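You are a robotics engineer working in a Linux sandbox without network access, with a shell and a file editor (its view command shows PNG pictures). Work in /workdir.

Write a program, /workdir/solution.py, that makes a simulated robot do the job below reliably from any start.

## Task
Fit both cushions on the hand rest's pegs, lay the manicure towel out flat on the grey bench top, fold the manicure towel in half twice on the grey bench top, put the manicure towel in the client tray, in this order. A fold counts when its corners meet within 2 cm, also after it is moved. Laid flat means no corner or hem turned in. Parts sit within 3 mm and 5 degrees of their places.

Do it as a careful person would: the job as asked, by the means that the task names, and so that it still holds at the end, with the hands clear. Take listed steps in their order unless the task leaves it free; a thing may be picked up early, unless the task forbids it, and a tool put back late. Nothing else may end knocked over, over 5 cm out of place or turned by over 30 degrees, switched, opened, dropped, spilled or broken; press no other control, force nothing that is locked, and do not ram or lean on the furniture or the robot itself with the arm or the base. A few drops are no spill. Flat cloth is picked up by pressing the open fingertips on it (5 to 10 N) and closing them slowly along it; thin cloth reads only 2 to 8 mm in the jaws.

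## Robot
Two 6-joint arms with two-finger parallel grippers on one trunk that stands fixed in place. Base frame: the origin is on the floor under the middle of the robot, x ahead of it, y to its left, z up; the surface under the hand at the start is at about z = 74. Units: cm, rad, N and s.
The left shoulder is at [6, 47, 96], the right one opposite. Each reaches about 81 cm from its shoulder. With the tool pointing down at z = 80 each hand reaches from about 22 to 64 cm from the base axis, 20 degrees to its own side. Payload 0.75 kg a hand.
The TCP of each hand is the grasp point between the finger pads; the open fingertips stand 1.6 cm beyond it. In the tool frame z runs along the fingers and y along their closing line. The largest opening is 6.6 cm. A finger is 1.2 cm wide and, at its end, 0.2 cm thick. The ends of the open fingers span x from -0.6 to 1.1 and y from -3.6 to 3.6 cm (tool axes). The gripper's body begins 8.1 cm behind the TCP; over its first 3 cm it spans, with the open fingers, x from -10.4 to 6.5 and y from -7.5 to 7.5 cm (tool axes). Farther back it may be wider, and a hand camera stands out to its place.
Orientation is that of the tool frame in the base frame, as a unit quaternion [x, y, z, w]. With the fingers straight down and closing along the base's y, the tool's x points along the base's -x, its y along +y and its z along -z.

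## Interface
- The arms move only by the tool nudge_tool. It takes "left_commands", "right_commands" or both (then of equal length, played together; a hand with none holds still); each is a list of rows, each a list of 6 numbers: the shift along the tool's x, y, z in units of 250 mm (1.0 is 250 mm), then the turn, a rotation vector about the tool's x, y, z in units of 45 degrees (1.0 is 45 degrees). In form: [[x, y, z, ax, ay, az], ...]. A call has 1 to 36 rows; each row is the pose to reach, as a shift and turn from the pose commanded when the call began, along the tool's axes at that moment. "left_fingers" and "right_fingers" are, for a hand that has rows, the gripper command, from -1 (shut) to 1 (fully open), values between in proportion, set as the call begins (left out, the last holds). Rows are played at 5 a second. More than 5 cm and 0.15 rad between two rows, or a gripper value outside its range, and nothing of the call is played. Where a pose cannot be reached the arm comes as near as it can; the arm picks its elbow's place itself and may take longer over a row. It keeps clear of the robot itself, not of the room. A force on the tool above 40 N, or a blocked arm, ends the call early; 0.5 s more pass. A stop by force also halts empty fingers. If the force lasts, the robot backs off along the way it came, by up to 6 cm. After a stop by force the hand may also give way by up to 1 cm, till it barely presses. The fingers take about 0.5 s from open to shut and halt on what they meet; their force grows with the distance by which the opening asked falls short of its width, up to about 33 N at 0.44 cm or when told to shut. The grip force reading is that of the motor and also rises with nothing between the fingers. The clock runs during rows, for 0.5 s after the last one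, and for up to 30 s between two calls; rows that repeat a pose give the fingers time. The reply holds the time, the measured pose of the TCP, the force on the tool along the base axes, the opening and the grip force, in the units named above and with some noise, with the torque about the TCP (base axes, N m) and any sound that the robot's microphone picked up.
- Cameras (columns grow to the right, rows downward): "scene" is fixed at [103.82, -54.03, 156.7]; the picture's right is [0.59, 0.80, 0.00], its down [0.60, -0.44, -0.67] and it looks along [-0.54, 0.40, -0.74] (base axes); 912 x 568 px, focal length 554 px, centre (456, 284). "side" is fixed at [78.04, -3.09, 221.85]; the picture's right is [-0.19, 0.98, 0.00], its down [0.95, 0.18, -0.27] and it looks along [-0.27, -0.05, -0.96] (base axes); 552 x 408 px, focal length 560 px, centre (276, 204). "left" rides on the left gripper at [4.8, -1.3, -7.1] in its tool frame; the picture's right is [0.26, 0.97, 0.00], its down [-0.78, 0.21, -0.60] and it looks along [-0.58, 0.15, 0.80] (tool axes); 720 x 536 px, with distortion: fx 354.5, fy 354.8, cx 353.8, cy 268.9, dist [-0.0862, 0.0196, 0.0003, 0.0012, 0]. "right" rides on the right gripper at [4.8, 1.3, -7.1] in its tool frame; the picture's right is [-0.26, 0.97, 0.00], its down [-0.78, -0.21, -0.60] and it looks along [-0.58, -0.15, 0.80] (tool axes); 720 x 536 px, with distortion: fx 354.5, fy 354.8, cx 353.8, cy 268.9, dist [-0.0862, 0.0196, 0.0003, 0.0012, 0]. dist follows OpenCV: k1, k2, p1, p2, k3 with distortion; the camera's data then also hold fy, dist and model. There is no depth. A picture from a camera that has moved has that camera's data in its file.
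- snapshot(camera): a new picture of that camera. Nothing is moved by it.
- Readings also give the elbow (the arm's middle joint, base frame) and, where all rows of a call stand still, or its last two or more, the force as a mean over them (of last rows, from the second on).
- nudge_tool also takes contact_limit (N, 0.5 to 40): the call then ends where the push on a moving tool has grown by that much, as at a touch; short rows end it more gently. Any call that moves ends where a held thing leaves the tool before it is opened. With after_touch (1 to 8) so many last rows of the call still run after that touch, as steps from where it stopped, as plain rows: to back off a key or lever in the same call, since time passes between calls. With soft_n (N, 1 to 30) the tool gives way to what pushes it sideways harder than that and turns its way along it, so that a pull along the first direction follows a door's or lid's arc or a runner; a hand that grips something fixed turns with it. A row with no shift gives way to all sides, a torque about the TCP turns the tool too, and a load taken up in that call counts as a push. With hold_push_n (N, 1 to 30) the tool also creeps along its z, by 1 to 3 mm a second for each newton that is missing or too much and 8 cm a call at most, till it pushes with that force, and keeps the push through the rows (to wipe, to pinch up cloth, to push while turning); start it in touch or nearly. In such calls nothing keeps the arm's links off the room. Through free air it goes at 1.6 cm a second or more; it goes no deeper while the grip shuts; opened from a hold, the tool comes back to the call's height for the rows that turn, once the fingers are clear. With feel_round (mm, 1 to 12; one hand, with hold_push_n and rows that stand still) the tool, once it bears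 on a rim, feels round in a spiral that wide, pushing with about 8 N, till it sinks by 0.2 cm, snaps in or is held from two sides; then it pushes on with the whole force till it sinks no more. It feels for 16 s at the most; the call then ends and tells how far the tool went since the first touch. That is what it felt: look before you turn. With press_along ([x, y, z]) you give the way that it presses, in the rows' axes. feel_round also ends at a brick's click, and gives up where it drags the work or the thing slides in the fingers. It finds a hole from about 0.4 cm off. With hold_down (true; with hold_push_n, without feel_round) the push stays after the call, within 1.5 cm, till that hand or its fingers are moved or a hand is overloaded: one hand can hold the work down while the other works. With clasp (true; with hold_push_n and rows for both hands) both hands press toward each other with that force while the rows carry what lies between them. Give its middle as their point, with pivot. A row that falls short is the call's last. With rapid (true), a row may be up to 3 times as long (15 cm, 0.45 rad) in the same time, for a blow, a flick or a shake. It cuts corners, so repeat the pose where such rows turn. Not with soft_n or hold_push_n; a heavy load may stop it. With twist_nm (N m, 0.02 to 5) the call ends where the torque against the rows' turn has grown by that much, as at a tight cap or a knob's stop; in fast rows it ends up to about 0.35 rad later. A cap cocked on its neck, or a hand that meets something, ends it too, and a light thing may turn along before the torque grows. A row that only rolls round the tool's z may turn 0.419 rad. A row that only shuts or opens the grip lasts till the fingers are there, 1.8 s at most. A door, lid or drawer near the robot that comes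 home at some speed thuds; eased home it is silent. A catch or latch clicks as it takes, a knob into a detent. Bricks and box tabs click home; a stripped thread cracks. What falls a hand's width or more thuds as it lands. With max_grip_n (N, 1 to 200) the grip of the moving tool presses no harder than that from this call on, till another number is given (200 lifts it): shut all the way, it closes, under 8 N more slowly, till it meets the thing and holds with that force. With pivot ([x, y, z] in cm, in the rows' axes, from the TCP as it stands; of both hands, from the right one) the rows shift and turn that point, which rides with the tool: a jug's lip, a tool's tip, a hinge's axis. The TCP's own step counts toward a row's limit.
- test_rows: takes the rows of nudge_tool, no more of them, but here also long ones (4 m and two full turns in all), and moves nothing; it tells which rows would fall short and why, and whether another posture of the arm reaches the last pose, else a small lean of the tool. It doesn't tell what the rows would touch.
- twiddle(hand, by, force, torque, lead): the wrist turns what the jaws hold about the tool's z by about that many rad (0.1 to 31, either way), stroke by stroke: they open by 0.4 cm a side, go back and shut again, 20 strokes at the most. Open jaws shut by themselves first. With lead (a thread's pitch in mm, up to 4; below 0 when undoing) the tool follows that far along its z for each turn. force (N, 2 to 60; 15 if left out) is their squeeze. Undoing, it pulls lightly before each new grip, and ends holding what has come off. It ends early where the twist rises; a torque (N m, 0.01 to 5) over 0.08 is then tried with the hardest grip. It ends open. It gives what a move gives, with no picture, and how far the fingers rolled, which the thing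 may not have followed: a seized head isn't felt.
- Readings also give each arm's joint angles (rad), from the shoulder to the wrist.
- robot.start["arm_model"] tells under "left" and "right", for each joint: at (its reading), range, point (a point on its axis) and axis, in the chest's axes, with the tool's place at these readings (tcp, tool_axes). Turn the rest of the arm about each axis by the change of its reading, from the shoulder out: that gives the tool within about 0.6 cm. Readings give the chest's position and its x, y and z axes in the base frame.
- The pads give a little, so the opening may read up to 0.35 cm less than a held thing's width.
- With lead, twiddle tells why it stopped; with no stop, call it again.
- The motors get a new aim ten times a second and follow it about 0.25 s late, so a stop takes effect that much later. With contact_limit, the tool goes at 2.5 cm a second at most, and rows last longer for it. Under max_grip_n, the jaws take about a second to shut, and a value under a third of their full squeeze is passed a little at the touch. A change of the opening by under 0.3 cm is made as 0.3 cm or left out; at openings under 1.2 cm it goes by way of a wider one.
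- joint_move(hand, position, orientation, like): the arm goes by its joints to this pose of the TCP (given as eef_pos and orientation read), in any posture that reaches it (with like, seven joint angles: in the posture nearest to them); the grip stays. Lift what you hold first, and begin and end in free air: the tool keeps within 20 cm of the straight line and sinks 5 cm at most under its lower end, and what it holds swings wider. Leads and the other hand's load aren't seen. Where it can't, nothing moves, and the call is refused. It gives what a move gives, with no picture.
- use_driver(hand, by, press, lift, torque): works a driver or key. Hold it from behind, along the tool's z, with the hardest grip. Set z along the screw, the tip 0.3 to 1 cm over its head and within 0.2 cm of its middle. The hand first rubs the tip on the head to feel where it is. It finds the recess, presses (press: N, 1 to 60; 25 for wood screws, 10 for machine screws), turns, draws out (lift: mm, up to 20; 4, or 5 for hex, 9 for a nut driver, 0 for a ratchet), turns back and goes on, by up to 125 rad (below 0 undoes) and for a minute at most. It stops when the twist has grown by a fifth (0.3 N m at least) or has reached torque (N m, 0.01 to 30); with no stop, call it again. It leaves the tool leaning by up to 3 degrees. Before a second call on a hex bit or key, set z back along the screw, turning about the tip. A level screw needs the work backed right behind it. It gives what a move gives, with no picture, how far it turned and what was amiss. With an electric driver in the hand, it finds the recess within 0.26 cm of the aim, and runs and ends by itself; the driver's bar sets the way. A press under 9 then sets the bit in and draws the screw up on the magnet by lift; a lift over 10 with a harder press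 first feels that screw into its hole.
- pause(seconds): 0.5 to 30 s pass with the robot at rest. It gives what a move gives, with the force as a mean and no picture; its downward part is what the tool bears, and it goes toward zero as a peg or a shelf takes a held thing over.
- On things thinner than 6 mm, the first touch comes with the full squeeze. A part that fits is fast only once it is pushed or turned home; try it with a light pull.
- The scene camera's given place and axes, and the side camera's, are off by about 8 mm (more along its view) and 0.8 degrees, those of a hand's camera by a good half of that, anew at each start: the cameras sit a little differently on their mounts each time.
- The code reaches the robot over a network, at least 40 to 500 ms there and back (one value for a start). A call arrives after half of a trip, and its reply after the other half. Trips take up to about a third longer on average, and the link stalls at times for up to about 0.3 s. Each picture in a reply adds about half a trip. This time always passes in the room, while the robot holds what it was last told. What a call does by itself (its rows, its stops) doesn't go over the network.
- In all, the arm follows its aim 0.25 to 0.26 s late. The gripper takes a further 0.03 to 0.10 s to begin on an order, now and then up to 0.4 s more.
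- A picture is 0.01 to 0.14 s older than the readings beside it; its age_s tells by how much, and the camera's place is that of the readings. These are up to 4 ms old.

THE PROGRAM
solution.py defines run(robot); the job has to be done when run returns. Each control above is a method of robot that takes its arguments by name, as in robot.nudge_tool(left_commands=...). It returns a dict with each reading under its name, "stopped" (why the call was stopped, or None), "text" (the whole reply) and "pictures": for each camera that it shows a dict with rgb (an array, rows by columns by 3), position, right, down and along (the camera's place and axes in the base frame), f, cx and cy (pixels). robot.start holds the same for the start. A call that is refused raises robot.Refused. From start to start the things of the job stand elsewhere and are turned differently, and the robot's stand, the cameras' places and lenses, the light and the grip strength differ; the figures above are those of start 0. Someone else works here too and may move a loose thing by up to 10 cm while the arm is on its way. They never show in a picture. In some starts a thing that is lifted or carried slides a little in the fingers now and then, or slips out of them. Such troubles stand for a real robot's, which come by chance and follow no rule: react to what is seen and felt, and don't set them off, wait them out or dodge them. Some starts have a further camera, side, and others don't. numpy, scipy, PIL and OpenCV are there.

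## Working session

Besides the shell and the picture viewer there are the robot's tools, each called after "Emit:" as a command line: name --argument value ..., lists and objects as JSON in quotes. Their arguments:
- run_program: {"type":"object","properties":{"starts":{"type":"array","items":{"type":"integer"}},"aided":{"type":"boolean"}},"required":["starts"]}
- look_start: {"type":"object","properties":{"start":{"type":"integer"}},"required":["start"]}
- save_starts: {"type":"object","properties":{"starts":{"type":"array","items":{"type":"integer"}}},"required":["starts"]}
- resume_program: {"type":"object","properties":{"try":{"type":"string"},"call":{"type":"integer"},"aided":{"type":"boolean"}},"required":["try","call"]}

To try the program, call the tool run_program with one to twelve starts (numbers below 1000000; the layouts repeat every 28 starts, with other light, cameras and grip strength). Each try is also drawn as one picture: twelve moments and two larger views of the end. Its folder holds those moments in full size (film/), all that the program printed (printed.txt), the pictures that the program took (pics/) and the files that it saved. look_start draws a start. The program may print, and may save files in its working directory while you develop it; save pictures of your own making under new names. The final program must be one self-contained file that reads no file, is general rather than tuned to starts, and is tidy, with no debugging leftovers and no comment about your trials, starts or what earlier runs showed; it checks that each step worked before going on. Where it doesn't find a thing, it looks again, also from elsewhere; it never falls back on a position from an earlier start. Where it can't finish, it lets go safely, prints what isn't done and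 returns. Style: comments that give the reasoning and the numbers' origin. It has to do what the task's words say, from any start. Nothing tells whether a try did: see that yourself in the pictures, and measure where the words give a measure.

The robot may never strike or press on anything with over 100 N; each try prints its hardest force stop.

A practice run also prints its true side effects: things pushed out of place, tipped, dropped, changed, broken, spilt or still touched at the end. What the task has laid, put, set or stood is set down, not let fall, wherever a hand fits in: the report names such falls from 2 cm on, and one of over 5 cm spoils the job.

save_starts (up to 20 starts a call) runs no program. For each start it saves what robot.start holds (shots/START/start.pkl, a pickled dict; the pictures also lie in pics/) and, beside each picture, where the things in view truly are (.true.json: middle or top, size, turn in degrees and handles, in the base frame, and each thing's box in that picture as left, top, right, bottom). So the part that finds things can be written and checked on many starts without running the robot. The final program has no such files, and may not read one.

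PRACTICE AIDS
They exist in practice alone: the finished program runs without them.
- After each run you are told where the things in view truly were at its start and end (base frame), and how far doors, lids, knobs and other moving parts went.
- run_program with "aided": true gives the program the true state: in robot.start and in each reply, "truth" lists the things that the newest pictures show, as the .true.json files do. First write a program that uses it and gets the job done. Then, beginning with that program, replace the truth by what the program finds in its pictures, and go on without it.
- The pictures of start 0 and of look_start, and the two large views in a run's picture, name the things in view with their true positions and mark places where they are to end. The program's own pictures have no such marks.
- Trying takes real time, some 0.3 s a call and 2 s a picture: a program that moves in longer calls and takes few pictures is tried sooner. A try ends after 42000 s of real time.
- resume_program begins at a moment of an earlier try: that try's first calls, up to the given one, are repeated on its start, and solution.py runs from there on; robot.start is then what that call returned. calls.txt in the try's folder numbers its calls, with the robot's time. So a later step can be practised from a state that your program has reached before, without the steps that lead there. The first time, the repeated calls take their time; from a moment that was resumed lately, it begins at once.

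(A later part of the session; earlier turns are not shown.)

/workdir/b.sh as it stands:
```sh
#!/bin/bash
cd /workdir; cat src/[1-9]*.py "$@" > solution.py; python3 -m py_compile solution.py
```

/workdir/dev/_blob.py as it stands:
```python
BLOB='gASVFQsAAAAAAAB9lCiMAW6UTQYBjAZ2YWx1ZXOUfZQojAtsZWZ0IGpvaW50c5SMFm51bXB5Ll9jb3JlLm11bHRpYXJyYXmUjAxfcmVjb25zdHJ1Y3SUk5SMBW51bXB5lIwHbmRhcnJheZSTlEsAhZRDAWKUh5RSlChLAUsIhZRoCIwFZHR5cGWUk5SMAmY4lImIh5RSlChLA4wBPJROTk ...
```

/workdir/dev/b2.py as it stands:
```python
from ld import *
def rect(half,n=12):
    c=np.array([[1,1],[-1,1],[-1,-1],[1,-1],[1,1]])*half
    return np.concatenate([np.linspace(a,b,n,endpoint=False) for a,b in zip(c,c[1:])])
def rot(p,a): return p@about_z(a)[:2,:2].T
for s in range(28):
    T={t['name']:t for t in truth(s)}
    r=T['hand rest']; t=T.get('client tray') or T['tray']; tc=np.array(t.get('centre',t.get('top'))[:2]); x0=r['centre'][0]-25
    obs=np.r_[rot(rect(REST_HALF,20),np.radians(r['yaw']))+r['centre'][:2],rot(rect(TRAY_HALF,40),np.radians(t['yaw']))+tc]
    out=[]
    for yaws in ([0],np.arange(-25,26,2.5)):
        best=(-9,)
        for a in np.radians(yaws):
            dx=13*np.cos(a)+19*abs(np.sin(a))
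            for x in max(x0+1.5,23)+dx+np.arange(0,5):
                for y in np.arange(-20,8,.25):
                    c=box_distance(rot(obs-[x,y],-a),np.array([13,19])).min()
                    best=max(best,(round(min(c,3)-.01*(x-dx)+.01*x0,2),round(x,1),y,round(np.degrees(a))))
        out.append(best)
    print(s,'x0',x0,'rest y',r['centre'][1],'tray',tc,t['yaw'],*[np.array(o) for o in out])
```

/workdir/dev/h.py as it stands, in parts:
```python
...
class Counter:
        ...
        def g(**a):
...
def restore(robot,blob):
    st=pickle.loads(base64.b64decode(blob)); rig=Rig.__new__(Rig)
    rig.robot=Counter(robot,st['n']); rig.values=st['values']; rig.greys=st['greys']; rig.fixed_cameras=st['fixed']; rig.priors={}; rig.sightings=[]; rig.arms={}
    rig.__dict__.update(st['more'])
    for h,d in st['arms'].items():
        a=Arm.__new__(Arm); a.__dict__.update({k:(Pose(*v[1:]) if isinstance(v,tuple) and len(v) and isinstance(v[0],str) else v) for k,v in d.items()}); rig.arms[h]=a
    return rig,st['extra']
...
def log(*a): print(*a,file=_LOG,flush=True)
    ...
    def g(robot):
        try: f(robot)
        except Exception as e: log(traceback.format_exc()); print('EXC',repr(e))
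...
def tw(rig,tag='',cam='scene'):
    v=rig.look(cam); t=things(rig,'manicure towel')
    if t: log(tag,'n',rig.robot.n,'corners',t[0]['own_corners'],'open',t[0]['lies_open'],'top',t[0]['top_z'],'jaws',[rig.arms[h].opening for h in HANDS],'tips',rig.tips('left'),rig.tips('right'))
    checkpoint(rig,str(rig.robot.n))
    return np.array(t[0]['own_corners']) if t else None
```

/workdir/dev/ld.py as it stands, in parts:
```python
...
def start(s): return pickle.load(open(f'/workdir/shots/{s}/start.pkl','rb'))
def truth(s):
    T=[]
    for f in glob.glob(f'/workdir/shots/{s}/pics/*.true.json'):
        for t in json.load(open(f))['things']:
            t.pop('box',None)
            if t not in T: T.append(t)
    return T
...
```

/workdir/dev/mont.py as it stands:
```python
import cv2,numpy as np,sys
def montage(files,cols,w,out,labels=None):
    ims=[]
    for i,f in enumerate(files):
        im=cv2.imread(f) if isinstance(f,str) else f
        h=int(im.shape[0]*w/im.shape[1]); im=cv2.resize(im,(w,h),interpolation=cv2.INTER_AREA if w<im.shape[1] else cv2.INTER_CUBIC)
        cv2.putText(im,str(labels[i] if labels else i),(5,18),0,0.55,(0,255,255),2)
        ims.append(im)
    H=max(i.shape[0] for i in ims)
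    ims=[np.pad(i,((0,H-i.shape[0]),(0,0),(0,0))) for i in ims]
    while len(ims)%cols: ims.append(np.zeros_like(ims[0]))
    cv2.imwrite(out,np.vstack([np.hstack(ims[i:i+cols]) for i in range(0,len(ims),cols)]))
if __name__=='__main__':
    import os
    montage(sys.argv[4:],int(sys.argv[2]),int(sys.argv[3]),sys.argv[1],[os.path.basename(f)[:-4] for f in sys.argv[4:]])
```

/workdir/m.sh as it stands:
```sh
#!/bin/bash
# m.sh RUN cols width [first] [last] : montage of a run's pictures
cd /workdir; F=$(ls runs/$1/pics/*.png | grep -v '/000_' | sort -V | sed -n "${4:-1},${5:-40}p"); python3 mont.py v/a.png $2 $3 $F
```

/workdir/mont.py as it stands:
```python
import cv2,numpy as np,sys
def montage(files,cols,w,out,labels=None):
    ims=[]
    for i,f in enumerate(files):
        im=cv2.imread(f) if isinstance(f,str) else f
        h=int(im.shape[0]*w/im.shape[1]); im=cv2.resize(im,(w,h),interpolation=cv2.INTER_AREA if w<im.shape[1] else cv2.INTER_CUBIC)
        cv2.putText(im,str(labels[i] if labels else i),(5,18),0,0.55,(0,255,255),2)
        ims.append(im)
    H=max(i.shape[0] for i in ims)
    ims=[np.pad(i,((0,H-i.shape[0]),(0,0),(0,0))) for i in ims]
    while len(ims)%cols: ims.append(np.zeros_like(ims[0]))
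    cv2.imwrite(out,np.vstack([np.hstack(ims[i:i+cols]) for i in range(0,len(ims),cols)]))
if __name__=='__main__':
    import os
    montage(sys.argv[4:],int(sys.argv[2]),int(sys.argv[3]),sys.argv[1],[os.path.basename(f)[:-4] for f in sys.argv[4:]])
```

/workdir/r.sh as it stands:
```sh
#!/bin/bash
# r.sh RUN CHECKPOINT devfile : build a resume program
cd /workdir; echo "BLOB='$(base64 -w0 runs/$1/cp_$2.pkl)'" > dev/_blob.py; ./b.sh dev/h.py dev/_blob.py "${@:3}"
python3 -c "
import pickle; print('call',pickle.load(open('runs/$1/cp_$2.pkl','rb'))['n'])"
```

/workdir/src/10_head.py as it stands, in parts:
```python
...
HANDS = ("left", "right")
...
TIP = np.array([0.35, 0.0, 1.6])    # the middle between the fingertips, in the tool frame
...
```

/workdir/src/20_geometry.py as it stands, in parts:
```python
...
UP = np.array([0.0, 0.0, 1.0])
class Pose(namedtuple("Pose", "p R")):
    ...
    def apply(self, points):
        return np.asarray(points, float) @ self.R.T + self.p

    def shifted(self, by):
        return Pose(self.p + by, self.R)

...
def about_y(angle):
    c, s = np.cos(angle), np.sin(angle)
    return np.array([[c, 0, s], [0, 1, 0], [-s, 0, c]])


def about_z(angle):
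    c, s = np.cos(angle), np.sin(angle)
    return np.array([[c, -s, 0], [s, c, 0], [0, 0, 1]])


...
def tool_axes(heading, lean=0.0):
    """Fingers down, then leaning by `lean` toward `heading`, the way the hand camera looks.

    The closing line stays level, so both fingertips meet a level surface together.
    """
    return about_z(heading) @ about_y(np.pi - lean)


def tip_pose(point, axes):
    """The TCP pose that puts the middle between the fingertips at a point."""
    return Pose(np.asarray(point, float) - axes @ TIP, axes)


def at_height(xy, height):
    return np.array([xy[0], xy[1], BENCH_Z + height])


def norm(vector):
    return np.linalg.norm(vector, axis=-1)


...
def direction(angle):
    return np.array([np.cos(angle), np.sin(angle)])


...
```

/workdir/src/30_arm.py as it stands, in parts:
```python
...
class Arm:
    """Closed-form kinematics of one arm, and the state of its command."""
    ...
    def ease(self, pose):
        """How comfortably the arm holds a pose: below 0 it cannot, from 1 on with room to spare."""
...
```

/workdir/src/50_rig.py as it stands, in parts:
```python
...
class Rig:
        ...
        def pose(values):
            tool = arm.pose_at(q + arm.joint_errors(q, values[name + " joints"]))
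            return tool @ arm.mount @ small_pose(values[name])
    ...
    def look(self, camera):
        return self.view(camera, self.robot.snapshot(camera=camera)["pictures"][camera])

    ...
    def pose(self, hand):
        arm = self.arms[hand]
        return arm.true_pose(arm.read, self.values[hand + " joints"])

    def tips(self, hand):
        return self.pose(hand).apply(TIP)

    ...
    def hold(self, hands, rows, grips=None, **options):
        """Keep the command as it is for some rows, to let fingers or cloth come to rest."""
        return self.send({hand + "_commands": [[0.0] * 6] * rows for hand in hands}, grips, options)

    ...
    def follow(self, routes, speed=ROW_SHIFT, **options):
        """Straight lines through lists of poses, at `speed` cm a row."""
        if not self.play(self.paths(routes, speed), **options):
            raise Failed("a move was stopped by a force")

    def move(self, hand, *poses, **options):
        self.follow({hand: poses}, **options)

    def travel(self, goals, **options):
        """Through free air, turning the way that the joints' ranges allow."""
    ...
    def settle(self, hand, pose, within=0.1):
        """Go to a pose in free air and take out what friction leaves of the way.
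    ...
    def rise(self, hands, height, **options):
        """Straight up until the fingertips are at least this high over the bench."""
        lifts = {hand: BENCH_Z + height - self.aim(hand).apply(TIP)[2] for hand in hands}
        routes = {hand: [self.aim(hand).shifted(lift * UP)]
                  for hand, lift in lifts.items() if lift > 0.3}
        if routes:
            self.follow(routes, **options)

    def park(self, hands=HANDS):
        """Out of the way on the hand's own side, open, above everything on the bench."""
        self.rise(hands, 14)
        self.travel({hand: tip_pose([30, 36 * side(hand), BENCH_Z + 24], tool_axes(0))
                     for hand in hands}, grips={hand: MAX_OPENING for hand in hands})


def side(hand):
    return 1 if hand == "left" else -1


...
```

```bash
cd /workdir; ls runs; ls runs/022_start5 runs/022_start5/pics; cat runs/022_start5/log.txt; cat runs/021_start5/log.txt
```

```text
003_start0
004_start0
005_start12
005_start2
005_start9
006_start0
006_start21
006_start4
007_start0
007_start21
007_start4
008_start0
008_start1
008_start10
008_start12
008_start2
008_start20
008_start25
008_start3
008_start5
008_start6
008_start7
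008_start9
009_start0
009_start3
010_start0
011_start0
011_start1
011_start10
011_start25
011_start3
011_start7
012_start0
012_start7
013_start20
013_start5
013_start7
014_start5
015_start5
016_start5
017_start5
018_start5
019_start5
020_start5
021_start5
022_start5
023_start5
024_start5
025_start5
026_start5
027_start5
028_start5
029_start5
030_start5
031_start5
032_start5
033_start5
runs/022_start5:
calls.txt
cp_275.pkl
cp_278.pkl
cp_283.pkl
cp_288.pkl
cp_296.pkl
cp_299.pkl
cp_305.pkl
cp_310.pkl
film
film.png
log.txt
looks.pkl
pics
printed.txt
solution.py

runs/022_start5/pics:
308_scene.json
308_scene.png
322_scene.json
322_scene.png
325_scene.json
325_scene.png
330_scene.json
330_scene.png
335_scene.json
335_scene.png
336_side.json
336_side.png
343_scene.json
343_scene.png
346_scene.json
346_scene.png
347_right.json
347_right.png
352_scene.json
352_scene.png
357_scene.json
357_scene.png
358_side.json
358_side.png
pose left -87.41521495470606 0.0
  pressed [ 0.21 -0.29  0.33] [-8.2  8.  13.6]
  shut [ 0.27 -0.49  0.3 ] [-5.6  3.7 12.3] 0.31
  up [-0.06 -0.06  1.88] 0.29
pose right -269.5016921726786 4.999999999999992
  pressed [0.33 0.15 0.45] [-5.1 -2.6 12.6]
  shut [0.34 0.2  0.46] [-3.4 -1.7 14. ] 0.35
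  up [ 0.1  -0.01  2.48] 0.31
mid pinched n 275 corners [[32.6, 13.1, 75.8], [33.6, -25.4, 76.2], [56.0, -26.3, 74.6], [55.4, 13.4, 74.2]] open 0.87 top 78.0 jaws [0.29, 0.31] tips [44.4  11.76 76.56] [ 44.3  -24.51  76.48]
hang n 278 corners [[42.0, 12.9, 79.6], [41.9, -25.3, 80.6], [45.7, -25.9, 79.8], [43.8, 13.3, 79.4]] open 0.11 top 93.4 jaws [0.29, 0.31] tips [44.06 12.39 91.6 ] [ 44.   -24.5   92.06]
laid n 283 corners [[45.0, 13.8, 74.2], [44.0, -23.7, 74.1], [46.1, -25.9, 74.7], [45.4, 13.7, 74.2]] open 0.48 top 76.2 jaws [0.29, 0.29] tips [33.84 12.16 74.56] [ 33.92 -24.43  74.58]
fold 1 n 288 corners [[45.9, 13.2, 74.1], [44.9, -23.1, 74.1], [47.2, -25.2, 74.8], [46.3, 13.1, 74.2]] open 0.51 top 75.4 jaws [6.6, 6.6] tips [30.08 35.89 98.35] [ 30.04 -35.89  98.1 ]
pose right 0.8622531257910566 4.999999999999992
  pressed [0.19 0.36 0.49] [ 5.7 10.2 13.5]
  shut [0.46 0.21 0.5 ] [ 2.4  0.8 13.1] 0.79
  up [ 0.09 -0.23  2.04] 0.33
centre pinched n 296 corners [[45.2, 11.9, 74.2], [44.5, -20.9, 74.1], [46.6, -22.9, 74.8], [45.7, 10.9, 74.2]] open 0.43 top 78.6 jaws [6.6, 0.33] tips [30.   36.   98.37] [40.06 -5.48 76.04]
hang 2 n 299 corners [[43.1, -4.2, 79.7], [42.9, -4.7, 81.1], [47.9, -6.5, 81.0], [41.6, -3.6, 81.4]] open 0.08 top 100.3 jaws [6.6, 0.33] tips [29.98 36.02 98.4 ] [39.83 -5.26 98.36]
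laid 2 n 305 corners [[46.4, -1.7, 74.6], [46.9, -3.3, 75.7], [52.2, -5.4, 74.2], [46.5, -3.1, 74.7]] open 0.28 top 78.1 jaws [6.6, 0.44] tips [29.96 36.05 98.46] [ 43.17 -20.61  75.08]
fold 2 n 310 corners [[46.3, -1.7, 74.6], [46.9, -3.2, 75.7], [52.2, -5.3, 74.2], [46.4, -3.0, 74.7]] open 0.3 top 77.5 jaws [6.6, 6.6] tips [30.1  35.88 97.67] [ 30.16 -35.72  98.36]
tray [ 44.6  -35.64   1.64] 94 [0.02 0.07]
right free n 221 corners [[33.8, 16.9, 76.2], [54.1, -11.7, 74.1], [32.4, -26.4, 74.2], [54.0, 5.8, 74.2]] open 0.6 top 76.2 jaws [0.15, 4.51] tips [33.47 17.76 75.41] [ 43.69 -28.6   87.77]
tip [ 54.29 -12.  ] -14.431427726129323
pose right -12.242382326276044 20.00000000000001
  pressed [ 0.06 -0.02  0.6 ] [-5.6 -4.3 10.8]
  shut [0.16 0.03 0.61] [-11.  -10.2  10.3] 0.0
  up [-0.41 -0.48  1.73] 0.0
tip [ 54.93 -10.92] -11.374667075731702
pose right -11.437137412583851 25.000000000000004
  pressed [0.42 0.26 0.64] [-11.8 -11.3  11.4]
  shut [0.67 0.4  0.61] [-10.1  -7.5   9.9] 0.22
  up [-0.04 -0.25  1.63] 0.22
adjacent n 240 corners [[33.8, 16.9, 76.1], [54.5, -10.2, 76.3], [35.4, -26.9, 74.1], [53.9, 5.7, 74.2]] open 0.58 top 76.3 jaws [0.15, 0.22] tips [33.43 17.8  75.28] [ 51.95 -10.58  75.63]
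span 33.89356513993581
sheet n 243 corners [[45.3, 10.5, 110.9], [46.5, -19.9, 110.5], [48.0, -26.8, 87.0], [45.1, 11.2, 83.5]] open 0.11 top 111.3 jaws [0.15, 0.22] tips [ 45.04  11.52 109.98] [ 45.06 -22.65 110.79]
shaken n 245 corners [[45.4, 10.4, 110.8], [46.4, -20.0, 110.5], [54.3, -26.2, 89.0], [47.9, 11.1, 83.5]] open 0.22 top 111.3 jaws [0.15, 0.22] tips [ 45.21  11.38 109.83] [ 44.94 -22.77 110.81]
laid n 250 corners [[34.4, 10.6, 75.3], [35.9, -19.7, 74.7], [57.8, -26.1, 74.7], [58.2, 13.2, 74.2]] open 0.91 top 75.8 jaws [0.15, 0.22] tips [33.9  11.53 74.69] [ 34.32 -22.45  74.77]
 unpinch left [34.03 11.69 74.33] 4.42 [ 5.1 -4.8 10.6]
 unpinch right [ 33.94 -22.52  74.49] 4.49 [ 0.9 -1.9 12.6]
free n 262 corners [[30.4, 12.1, 76.1], [30.8, -24.4, 76.3], [57.4, -26.1, 74.7], [57.3, 13.3, 74.2]] open 0.97 top 76.3 jaws [6.58, 6.6] tips [30.11 35.91 98.3 ] [ 30.02 -36.11  98.1 ]
```

```bash
cd /workdir/dev; python3 b2.py; python3 - <<'E'
from ld import *
for s in range(28):
    T={t['name']:t for t in truth(s)}
    w=T.get('manicure towel')
    print(s,'side' in start(s)['pictures'],list(T.keys()) if s<3 else '',w['centre'],w['top_z'],w['lies_open'], T['hand rest']['yaw'])
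E
```

```text
0 x0 34.0 rest y 24.5 tray [ 50.3 -44. ] -98.0 [ 2.98 48.5  -6.5   0.  ] [  2.98  54.8   -8.   -22.  ]
1 x0 24.0 rest y 19.5 tray [ 53.2 -54.3] -70.0 [  2.99  38.5  -11.5    0.  ] [  2.99  45.3  -13.75 -25.  ]
2 x0 29.0 rest y 24.5 tray [ 59.  -42.1] -92.0 [ 2.98 44.5  -6.5   0.  ] [  2.98  48.3   -6.5  -12.  ]
3 x0 24.0 rest y 19.5 tray [ 47.4 -48.6] -72.0 [  2.99  38.5  -11.5    0.  ] [  2.99  43.6  -14.75  18.  ]
4 x0 29.0 rest y 14.5 tray [ 48.9 -59.7] -74.0 [  2.98  44.5  -16.5    0.  ] [  2.98  51.3  -19.25 -25.  ]
5 x0 29.0 rest y 24.5 tray [ 44.2 -34.8] -88.0 [ 0.35 43.5  -4.    0.  ] [ 0.35 43.5  -4.    0.  ]
6 x0 29.0 rest y 29.5 tray [ 58.2 -34.3] -63.0 [ 2.48 43.5  -1.    0.  ] [ 2.48 43.5  -1.    0.  ]
7 x0 19.0 rest y 24.5 tray [ 48.5 -47.3] -93.0 [ 2.96 36.   -6.5   0.  ] [  2.96  42.8   -9.75 -25.  ]
8 x0 24.0 rest y 29.5 tray [ 52.7 -36.5] -105.0 [ 2.24 38.5  -0.75  0.  ] [ 2.4 40.9 -0.5 -7. ]
9 x0 19.0 rest y 24.5 tray [ 45.5 -39.9] -100.0 [ 1.96 36.   -5.5   0.  ] [  2.31  41.1   -6.25 -10.  ]
10 x0 24.0 rest y 29.5 tray [ 51.6 -31.2] -94.0 [ 0.74 38.5   0.75  0.  ] [ 1.   39.3   0.75 -2.  ]
11 x0 24.0 rest y 29.5 tray [ 43.2 -33.8] -81.0 [ 1.81 38.5  -0.5   0.  ] [ 1.81 38.5  -0.5   0.  ]
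12 x0 24.0 rest y 29.5 tray [ 46.4 -34.3] -103.0 [ 1.42 38.5   0.    0.  ] [  2.07  46.3   -1.25 -12.  ]
13 x0 29.0 rest y 24.5 tray [ 49.7 -41.4] -85.0 [ 2.98 44.5  -6.5   0.  ] [ 2.98 46.1  -6.25 -5.  ]
14 x0 14.0 rest y 29.5 tray [ 41.3 -44.5] -80.0 [ 2.91 36.   -1.5   0.  ] [ 2.91 42.8  -3.5  25.  ]
15 x0 29.0 rest y 19.5 tray [ 50.9 -52.1] -99.0 [  2.98  44.5  -11.5    0.  ] [  2.98  51.3  -14.25 -25.  ]
16 x0 24.0 rest y 29.5 tray [ 52.5 -40.5] -99.0 [ 2.99 38.5  -1.5   0.  ] [  2.99  44.8   -3.   -22.  ]
17 x0 29.0 rest y 24.5 tray [ 48.6 -38.6] -101.0 [ 1.24 43.5  -4.75  0.  ] [  2.16  47.6   -5.5  -10.  ]
18 x0 29.0 rest y 24.5 tray [ 46.7 -46.9] -72.0 [ 2.98 44.5  -6.5   0.  ] [  2.98  50.2  -10.    20.  ]
19 x0 24.0 rest y 24.5 tray [ 51.6 -36.5] -88.0 [ 1.48 38.5  -5.    0.  ] [ 1.48 38.5  -5.    0.  ]
20 x0 24.0 rest y 24.5 tray [ 53.7 -35.9] -86.0 [ 1.23 38.5  -4.75  0.  ] [ 1.23 38.5  -4.75  0.  ]
21 x0 29.0 rest y 24.5 tray [ 52.5 -45.1] -105.0 [ 2.98 44.5  -6.5   0.  ] [  2.98  50.8   -8.5  -22.  ]
22 x0 24.0 rest y 19.5 tray [ 47.6 -45.9] -100.0 [  2.49  38.5  -11.     0.  ] [  2.99  41.6  -11.25 -10.  ]
23 x0 24.0 rest y 19.5 tray [ 44.7 -44.3] -84.0 [  2.49  38.5  -11.     0.  ] [  2.49  38.5  -11.     0.  ]
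24 x0 24.0 rest y 29.5 tray [ 48.4 -40. ] -74.0 [ 2.99 38.5  -1.5   0.  ] [ 2.99 44.8  -5.25 22.  ]
25 x0 24.0 rest y 29.5 tray [ 46.9 -34.2] -62.0 [ 0.74 38.5   0.75  0.  ] [ 0.74 38.5   0.75  0.  ]
26 x0 29.0 rest y 14.5 tray [ 48.4 -59.8] -69.0 [  2.98  44.5  -16.5    0.  ] [  2.98  51.3  -19.25 -25.  ]
27 x0 24.0 rest y 19.5 tray [ 39.4 -40.9] -87.0 [ 0.74 38.5  -9.25  0.  ] [ 0.77 43.3  -9.75  2.  ]
0 True ['cushion', 'manicure towel', 'grey bench top', 'tray', 'hand rest', 'client tray'] [46.2, -9.8, 76.1] 82.4 0.23 -90.0
1 True ['cushion', 'manicure towel', 'grey bench top', 'tray', 'hand rest'] [41.0, -19.2, 76.0] 81.7 0.25 -90.0
2 True ['cushion', 'manicure towel', 'grey bench top', 'tray', 'hand rest', 'client tray'] [42.0, -11.8, 75.9] 81.7 0.26 -90.0
3 True  [45.5, -15.5, 76.0] 81.6 0.27 -90.0
4 True  [41.4, -17.4, 76.0] 81.6 0.24 -90.0
5 True  [51.1, -9.8, 76.1] 80.8 0.27 -90.0
6 True  [53.3, -9.3, 76.0] 81.0 0.26 -90.0
7 True  [37.4, -17.9, 76.1] 81.3 0.26 -90.0
8 True  [45.0, -3.1, 76.1] 82.3 0.25 -90.0
9 True  [42.6, -10.1, 75.9] 81.8 0.25 -90.0
10 True  [40.9, -7.5, 75.9] 82.2 0.25 -90.0
11 True  [47.3, -8.2, 76.0] 81.9 0.25 -90.0
12 True  [37.2, -9.5, 76.0] 82.0 0.23 -90.0
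13 True  [51.5, -9.2, 75.9] 80.8 0.29 -90.0
14 True  [34.5, -4.7, 75.8] 82.2 0.23 -90.0
15 True  [50.1, -12.1, 75.8] 81.6 0.24 -90.0
16 True  [49.5, -3.2, 75.9] 82.0 0.27 -90.0
17 True  [52.7, -11.7, 75.9] 80.3 0.25 -90.0
18 True  [42.3, -13.4, 75.9] 82.1 0.27 -90.0
19 True  [37.9, -9.3, 75.8] 81.4 0.25 -90.0
20 True  [40.0, -16.9, 76.1] 81.0 0.24 -90.0
21 True  [45.2, -11.3, 76.1] 82.4 0.23 -90.0
22 True  [38.3, -12.5, 75.7] 81.4 0.27 -90.0
23 True  [40.9, -21.6, 76.1] 81.4 0.25 -90.0
24 True  [49.6, -4.5, 76.0] 81.6 0.28 -90.0
25 True  [41.4, -10.0, 76.0] 82.0 0.23 -90.0
26 True  [43.2, -20.2, 76.0] 82.4 0.24 -90.0
27 True  [45.3, -17.2, 76.0] 82.0 0.26 -90.0
```

View /workdir/runs/022_start5/film.png

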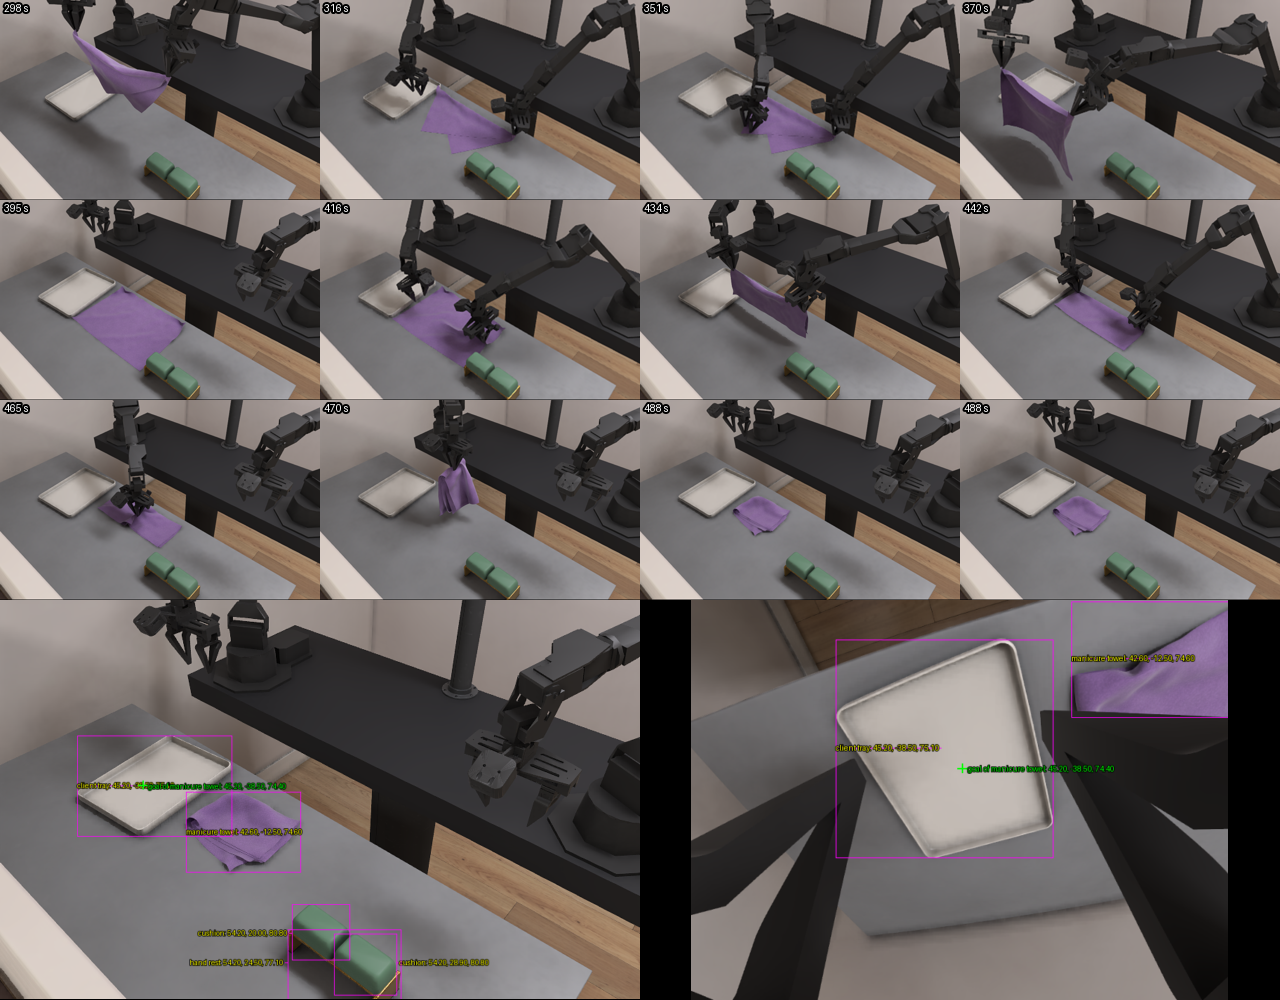

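```bash
cd /workdir; cut -c1-260 runs/031_start5/log.txt | head -20; ls runs/031_start5/pics | grep png | tr '\n' ' '; cd dev; python3 - <<'E'
from ld import *
s=start(5); a=Arm('left',s); print(a.upper,a.fore,a.hand,a.bend,a.limits,a.shoulder)
T=truth(5); print([t for t in T if 'bench' in t['name']])
E
```

```text
   soft jaws 0.24
left [44.2 11.7] 4 F 8 lean 0 op 4.0 | roll -0.1 0.6 | jaws 0.20 7.7s tip [ 0.34 -0.27  0.33] slid [ 0.08 -0.16] drawn [1.6 1.8] DIFF -0.2
   soft jaws 2.73
right [ 44.2 -24.2] 4 F 8 lean 0 op 4.0 | roll 0.2 -0.4 | jaws 0.26 5.9s tip [0.31 0.18 0.41] slid [0.03 0.01] drawn [2.1 2.4] DIFF -0.3
   soft jaws 0.99
left [32.8 -4. ] 4 F 8 lean 20 op 4.0 | roll 0.2 -0.7 | jaws 0.26 7.2s tip [ 0.33 -0.44  0.65] slid [ 0.34 -0.36] drawn [1.8 2.6] DIFF -0.8
   soft jaws 2.97
right [ 32.8 -13. ] 4 F 8 lean 0 op 4.0 | roll -0.5 0.5 | jaws 0.31 5.7s tip [0.32 0.41 0.41] slid [0.11 0.02] drawn [-0.6  2.9] DIFF -3.5
[[ 29.9  12.1  76. ]
 [ 28.9 -22.7  75.6]]
3 [ 29.9  12.2  75.9  28.9 -22.7  75.6]
1.8 [ 29.6  12.6  74.9  28.6 -22.9  74.8]
0.7 [ 29.6  12.8  74.8  28.5 -22.9  74.7]
end n 338 corners [[29.6, 12.8, 74.8], [28.5, -22.9, 74.7], [54.5, -26.4, 74.8], [56.5, 12.8, 74.2]] open 0.94 top 75.5 jaws [6.56, 6.6] tips [30.09 35.84 98.33] [ 29.89 -35.98  98.14]
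309_scene.png 312_scene.png 317_scene.png 322_scene.png 327_scene.png 332_scene.png 335_scene.png 340_scene.png 347_scene.png 352_scene.png 355_scene.png 364_scene.png 373_scene.png 382_scene.png 385_scene.png 30.588125146860506 30.000063333266485 19.97166743163925 0.1958199697666153 [[-3.05  3.05]
 [-1.82  1.22]
 [ 0.03  3.11]
 [-3.05  3.05]
 [-1.83  2.2 ]
 [-3.05  3.05]] [ 6.   47.   95.98]
[{'name': 'grey bench top', 'top': [58.0, -10.0, 74.0], 'size': [128.0, 58.0], 'yaw': -90.0}]
```

```bash
cd /workdir; ls runs/017_start5/pics | grep png | tr '\n' ' '; cut -c1-250 runs/017_start5/log.txt;  ls runs/021_start5/pics | grep png | tr '\n' ' '
```

```text
242_scene.png 246_scene.png 247_side.png 250_scene.png 253_left.png 260_left.png 261_scene.png 266_scene.png 270_scene.png 272_scene.png 276_scene.png 277_side.png M laid n 207 corners [[34.0, 16.8, 76.6], [54.1, -11.7, 74.1], [31.9, -24.9, 76.1], [54.0, 5.8, 74.2]] open 0.57 top 76.9 jaws [0.15, 0.24] tips [33.75 17.63 75.72] [ 33.82 -23.81  76.07]
left free n 211 corners [[32.5, 20.4, 76.6], [54.1, -11.8, 74.1], [31.9, -24.9, 76.1], [54.0, 5.8, 74.2]] open 0.57 top 76.9 jaws [4.05, 0.24] tips [33.52 17.8  83.62] [ 33.78 -23.78  76.03]
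tip [54.72  5.55] 9.508725987186532
pose -11.789831324228814 40.000000000000014
  pressed [ 0.23 -0.24  0.75] [-7.4  7.1 10. ]
  shut [ 0.17 -0.46  0.73] [-7.   6.8  9.8] 0.22
  up [-0.26 -0.21  2.13] 0.22
adjacent n 222 corners [[34.7, 20.7, 76.7], [54.1, -12.0, 74.1], [31.7, -24.9, 76.2], [53.0, 5.8, 75.6]] open 0.53 top 76.9 jaws [0.22, 0.24] tips [52.49  5.01 76.13] [ 33.71 -23.76  75.97]
span 34.35228804661522
sheet n 227 corners [[53.7, 15.0, 85.4], [59.8, 0.8, 96.7], [56.1, -18.8, 107.4], [59.1, 14.3, 107.6]] open 0.17 top 109.5 jaws [0.22, 0.26] tips [ 58.57  13.68 108.36] [ 58.55 -19.41 108.1 ]
laid n 231 corners [[51.2, 14.6, 74.1], [45.8, 0.8, 74.1], [32.4, -19.1, 74.9], [34.8, 15.6, 75.1]] open 0.36 top 79.1 jaws [0.22, 0.46] tips [34.41 14.44 75.91] [ 34.46 -19.82  75.67]
open n 233 corners [[50.9, 15.0, 74.1], [44.9, 2.2, 74.1], [33.6, -18.8, 74.1], [35.0, 16.7, 74.6]] open 0.39 top 78.8 jaws [4.0, 4.05] tips [34.38 15.7  75.23] [ 34.15 -19.33  75.69]
free n 237 corners [[50.9, 15.0, 74.1], [44.6, 2.3, 74.1], [35.1, -19.8, 74.1], [35.0, 16.7, 74.6]] open 0.42 top 77.1 jaws [6.6, 6.6] tips [30.2  35.77 98.26] [ 29.9  -35.87  98.25]
247_scene.png 250_scene.png 253_right.png 262_scene.png 264_right.png 275_right.png 282_scene.png 285_scene.png 287_scene.png 292_scene.png 304_scene.png 305_side.png 
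```

```bash
cd /workdir; python3 - <<'E'
import cv2,numpy as np
a=cv2.imread('runs/021_start5/pics/304_scene.png')[190:480,300:700]; b=cv2.imread('runs/031_start5/pics/385_scene.png')[190:480,300:700]
c=cv2.imread('runs/021_start5/pics/250_scene.png')[190:480,300:700]; d=cv2.imread('runs/022_start5/pics/335_scene.png')[190:480,300:700]
cv2.imwrite('v/a.png',cv2.resize(np.vstack([np.hstack([c,a]),np.hstack([b,d])]),None,fx=1.7,fy=1.7,interpolation=cv2.INTER_CUBIC))
E
```

```text
(no output)
```

View /workdir/v/a.png

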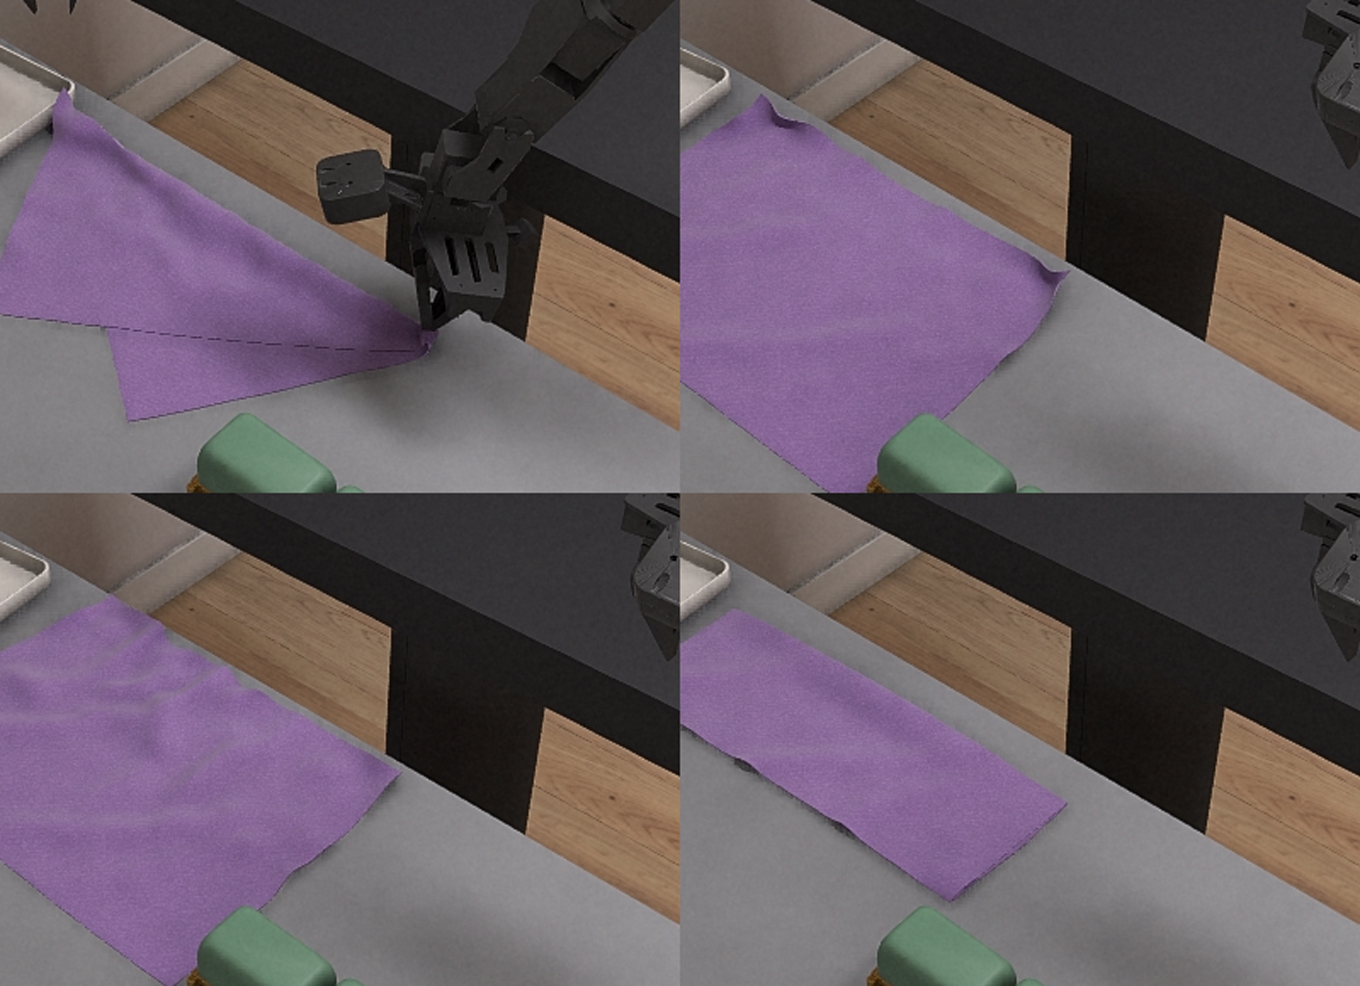

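```bash
cd /workdir; cat > dev/y.py <<'E'
OFF=np.array([.7,.25])
def press(rig,hand,pose,F=8):
    rig.settle(hand,pose.shifted(1.6*UP),0.12); a=rig.tips(hand)-pose.apply(TIP)
    rig.move(hand,pose.shifted(0.3*UP),speed=0.4); b=rig.tips(hand)-pose.apply(TIP)
    rig.hold([hand],6,hold_push_n=F,press_along=(pose.R.T@-UP).tolist())
    log('  press',hand,a,b,rig.tips(hand)-pose.apply(TIP),'roll %.1f'%np.degrees(np.arcsin(rig.pose(hand).R[2,1])))
def shut(rig,hands,soft=6):
    rig.hold(hands,14,{h:0 for h in hands},max_grip_n=soft); a=[rig.arms[h].opening for h in hands]
    rig.hold(hands,4,{h:0 for h in hands},max_grip_n=33); log('  shut',a,[rig.arms[h].opening for h in hands],[rig.tips(h) for h in hands])
def pair(rig,grips,xy,height,yaw):
    out={}
    for h,(along,axes) in grips.items():
        arm=rig.arms[h]; point=at_height(np.array(xy)+along*direction(yaw+np.pi/2),height)
        poses=[tip_pose(point,about_z(yaw)@about_y(-t)@axes) for t in np.radians(sorted(np.arange(-60,61,3),key=abs))]
        out[h]=next((p for p in poses if arm.ease(p)>0.4),max(poses,key=arm.ease))
    return out
def run_two(rig,goals,speed=2):
    rig.follow({h:[g[h] for g in goals] for h in HANDS},speed=speed)
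def lay(rig,G,x_end,y,L,ramp=13,way=1,end=.6,speed=2.5):
    P=lambda d,hh: pair(rig,G,(x_end+way*d,y),hh,0)
    run_two(rig,[P(L-3+ramp,L+1.5)],1.5); rig.hold(HANDS,4)
    run_two(rig,[P(L-3+ramp/2,L-.75),P(L-3,L-3),P((L-3)/2,(L-2)/2),P(1,1.5)],speed); run_two(rig,[P(0,end)],1)
def dist(c): return np.array([norm(c[i]-c[j]) for i,j in ((0,3),(1,2),(0,1),(3,2),(0,2),(1,3))])
def fold2(rig,xn,xf,cy,dn=0,df=0,op=5,ln=20,n=32,seq=False,slack=.5):
    A={'left':tool_axes(np.pi,-np.radians(ln)),'right':tool_axes(0,0)}
    P={'left':tip_pose(at_height((xn,cy+dn),0),A['left']),'right':tip_pose(at_height((xf,cy+df),0),A['right'])}
    log('ease',[rig.arms[h].ease(P[h]) for h in HANDS])
    rig.travel({'right':P['right'].shifted(5*UP),'left':P['left'].shifted([-3,15,10])},grips={h:op for h in HANDS},max_grip_n=33)
    press(rig,'right',P['right'])
    if seq: shut(rig,['right'])
    rig.move('left',P['left'].shifted([-3,0,6]),P['left'].shifted(3*UP),speed=1.5); log(rig.robot.last['text'][-200:] if 'short' in rig.robot.last['text'] else '')
    press(rig,'left',P['left']); tw(rig,'pressed')
    shut(rig,['left'] if seq else HANDS); tw(rig,'pinched')
    T={h:rig.tips(h)[:2] for h in HANDS}; d=norm(T['left']-T['right'])-slack; c=(T['left']+T['right'])/2
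    G={h:(side(h)*d/2,about_z(-np.pi/2)@A[h]) for h in HANDS}
    run_two(rig,[pair(rig,G,c,hh,np.pi/2) for hh in (4,23)],1.5); rig.hold(HANDS,4); k=tw(rig,'hang'); L=rig.tips('left')[2]-k[:,2].mean(); log('L',L,dist(k))
    run_two(rig,[pair(rig,G,c,23,np.pi/2*s) for s in np.linspace(1,0,7)[1:]],1.5); rig.hold(HANDS,3); k=tw(rig,'turned')
    lay(rig,G,n,c[1],L,end=.8); k=tw(rig,'laid'); log(dist(k))
    rig.hold(HANDS,4,{h:3 for h in HANDS}); rig.rise(HANDS,12,speed=1.5); rig.follow({h:[rig.pose(h).shifted([0,12*side(h),3])] for h in HANDS}); rig.park(); k=tw(rig,'fold 2'); log('DIST',dist(k)); rig.look('side')
E
cat > dev/t11.py <<'E'
@guarded
def run(robot):
    rig,_=restore(robot,BLOB)
    fold2(rig,34.7,45.7,-6.0)
E
./r.sh 022_start5 288 dev/y.py dev/t11.py
```

```text
call 288
```

Emit:
resume_program --try "022_start5" --call 288 --aided true

```text
start 5: the program ran to its end; ended at 511 s after 33 calls; force stops 0; side effects: none; picture: runs/034_start5/film.png
truly, at the start (base frame, cm): cushion middle [39.5, 39.2, 75.8], turned 127.0 degrees; cushion middle [43.4, 11.7, 75.8], turned -27.0 degrees; manicure towel middle [51.1, -9.8, 76.1], its own corners [[51.1, 1.2, 74.1], [40.4, -8.0, 74.5], [57.4, -20.4, 74.1], [57.5, -4.6, 75.6]], 27% lying open; grey bench top top [58.0, -10.0, 74.0], turned -90.0 degrees; tray top [44.2, -34.8, 74.4], turned -88.0 degrees; hand rest middle [54.0, 24.5, 77.1], turned -90.0 degrees; client tray middle [44.2, -34.8, 75.1], turned -88.0 degrees
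truly, at the end (base frame, cm): cushion middle [54.2, 28.9, 80.8], turned -90.0 degrees; cushion middle [54.2, 20.0, 80.8], turned -90.0 degrees; manicure towel middle [41.3, -5.8, 75.8], its own corners [[44.7, -10.1, 74.1], [43.4, -8.4, 75.1], [45.2, -11.0, 74.1], [48.3, -9.2, 74.1]], 16% lying open; grey bench top top [58.0, -10.0, 74.0], turned -90.0 degrees; tray top [45.2, -38.5, 74.4], turned -84.0 degrees; client tray middle [45.2, -38.5, 75.1], turned -84.0 degrees; hand rest middle [54.2, 24.5, 77.1], turned -90.0 degrees
   [308] left hand out of reach, approached as far as the arm can
   [311] left hand out of reach, approached as far as the arm can
   [313] left hand out of reach, approached as far as the arm can
   [314] left hand out of reach, approached as far as the arm can
   [317] left hand out of reach, approached as far as the arm can
```

```bash
cd /workdir; cat last.sh; R=$(ls runs | tail -1); cut -c1-250 runs/$R/log.txt
```

```text
#!/bin/bash
ls -d /workdir/runs/* | tail -n ${1:-1} | head -1
ease [np.float64(0.026812851227617368), np.float64(0.08249341180779093)]
  press right [-0.1   0.    1.46] [-0.03 -0.01  0.53] [0.23 0.23 0.49] roll 0.3

  press left [-0.01  0.01  1.41] [-0.02 -0.08  0.77] [ 0.22 -0.49  0.69] roll 1.0
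pressed n 301 corners [[45.6, 13.7, 74.2], [45.0, -23.2, 74.1], [47.2, -25.3, 74.8], [46.0, 13.6, 74.2]] open 0.51 top 74.9 jaws [5.02, 4.99] tips [34.92 -6.49 74.69] [46.04 -5.68 74.46]
  shut [0.55, 0.92] [0.33, 0.33] [array([35.04, -6.64, 74.65]), array([46.13, -5.5 , 74.49])]
pinched n 304 corners [[44.8, 12.3, 74.2], [46.5, -21.1, 74.1], [48.9, -22.9, 74.7], [45.2, 12.3, 74.2]] open 0.47 top 76.0 jaws [0.33, 0.33] tips [35.04 -6.64 74.65] [46.13 -5.5  74.49]
hang n 307 corners [[46.3, -5.4, 76.5], [44.0, -5.2, 77.8], [46.1, -8.0, 77.1], [46.8, -5.4, 77.4]] open 0.06 top 96.5 jaws [0.31, 0.33] tips [35.3  -5.92 95.5 ] [45.74 -6.25 95.13]
L 18.29589818535642 [1.03 3.57 2.65 2.71 2.68 2.84]
turned n 310 corners [[44.5, -10.2, 78.4], [43.3, -8.5, 79.6], [43.0, -11.6, 79.1], [44.9, -10.4, 79.2]] open 0.07 top 98.6 jaws [0.29, 0.29] tips [37.25 -2.2  97.41] [ 43.91 -10.22  97.21]
laid n 315 corners [[44.5, -8.5, 77.8], [43.2, -7.0, 79.4], [43.0, -10.2, 78.7], [45.2, -9.4, 78.6]] open 0.07 top 98.9 jaws [0.29, 0.26] tips [37.9  -2.12 97.93] [ 44.88 -10.6   96.68]
[1.39 3.28 2.55 2.34 2.44 3.22]
fold 2 n 320 corners [[44.7, -10.1, 74.1], [43.4, -8.4, 75.1], [45.2, -11.0, 74.1], [48.3, -9.2, 74.1]] open 0.16 top 80.6 jaws [6.6, 6.58] tips [30.   36.04 98.17] [ 30.05 -36.01  97.98]
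DIST [3.71 3.32 2.36 3.58 1.03 5.06]
```

View /workdir/runs/034_start5/film.png

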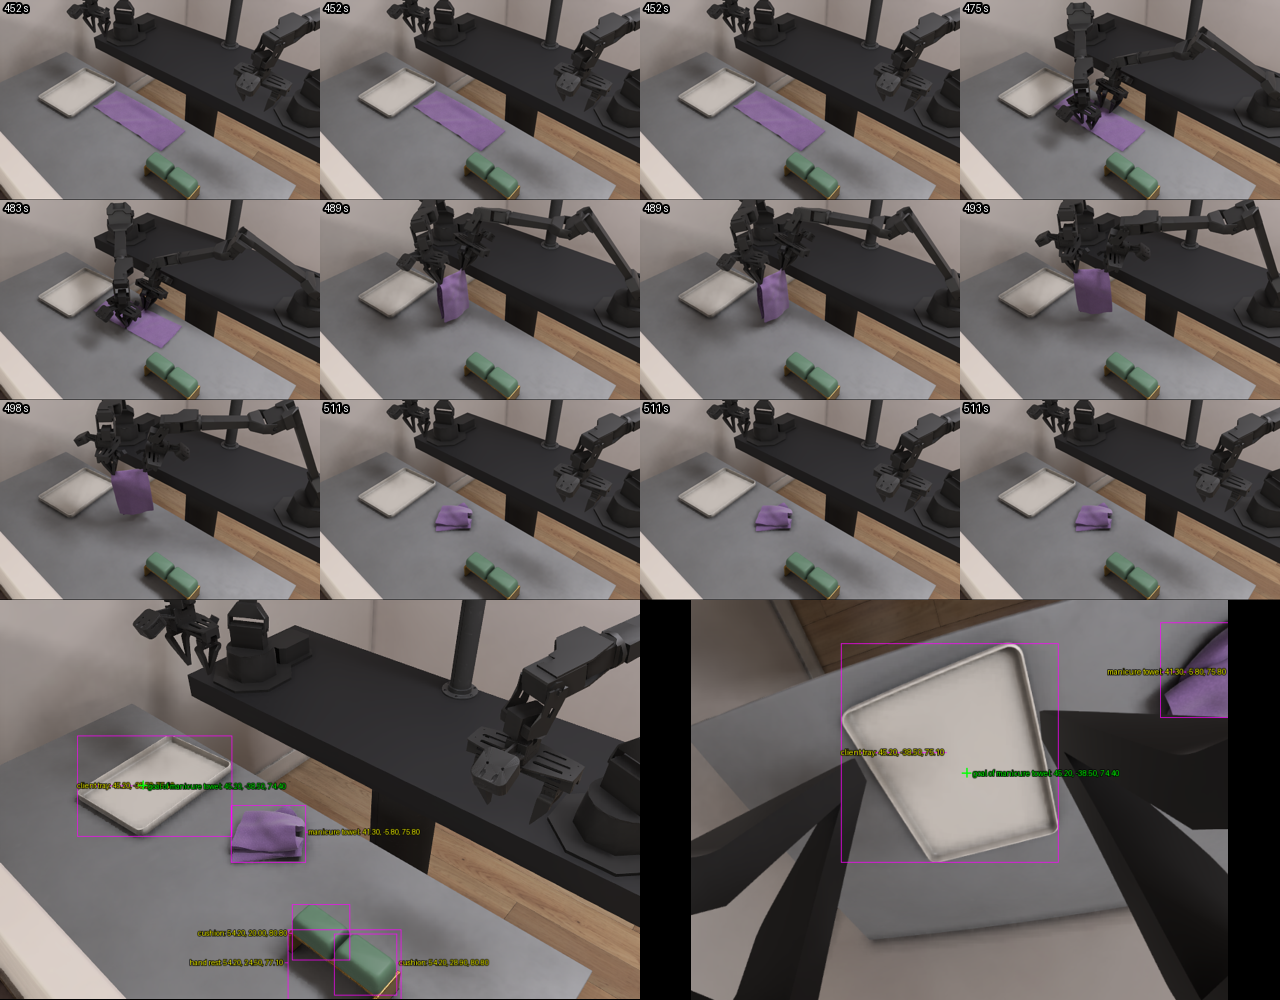

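```bash
cd /workdir; grep -E '^ *30[6-9]' runs/034_start5/calls.txt | cut -c1-300; ./m.sh 034_start5 3 600 1 6
```

```text
306 488.6 s nudge_tool
307 488.7 s snapshot
308 492.2 s nudge_tool
309 493.3 s nudge_tool
```

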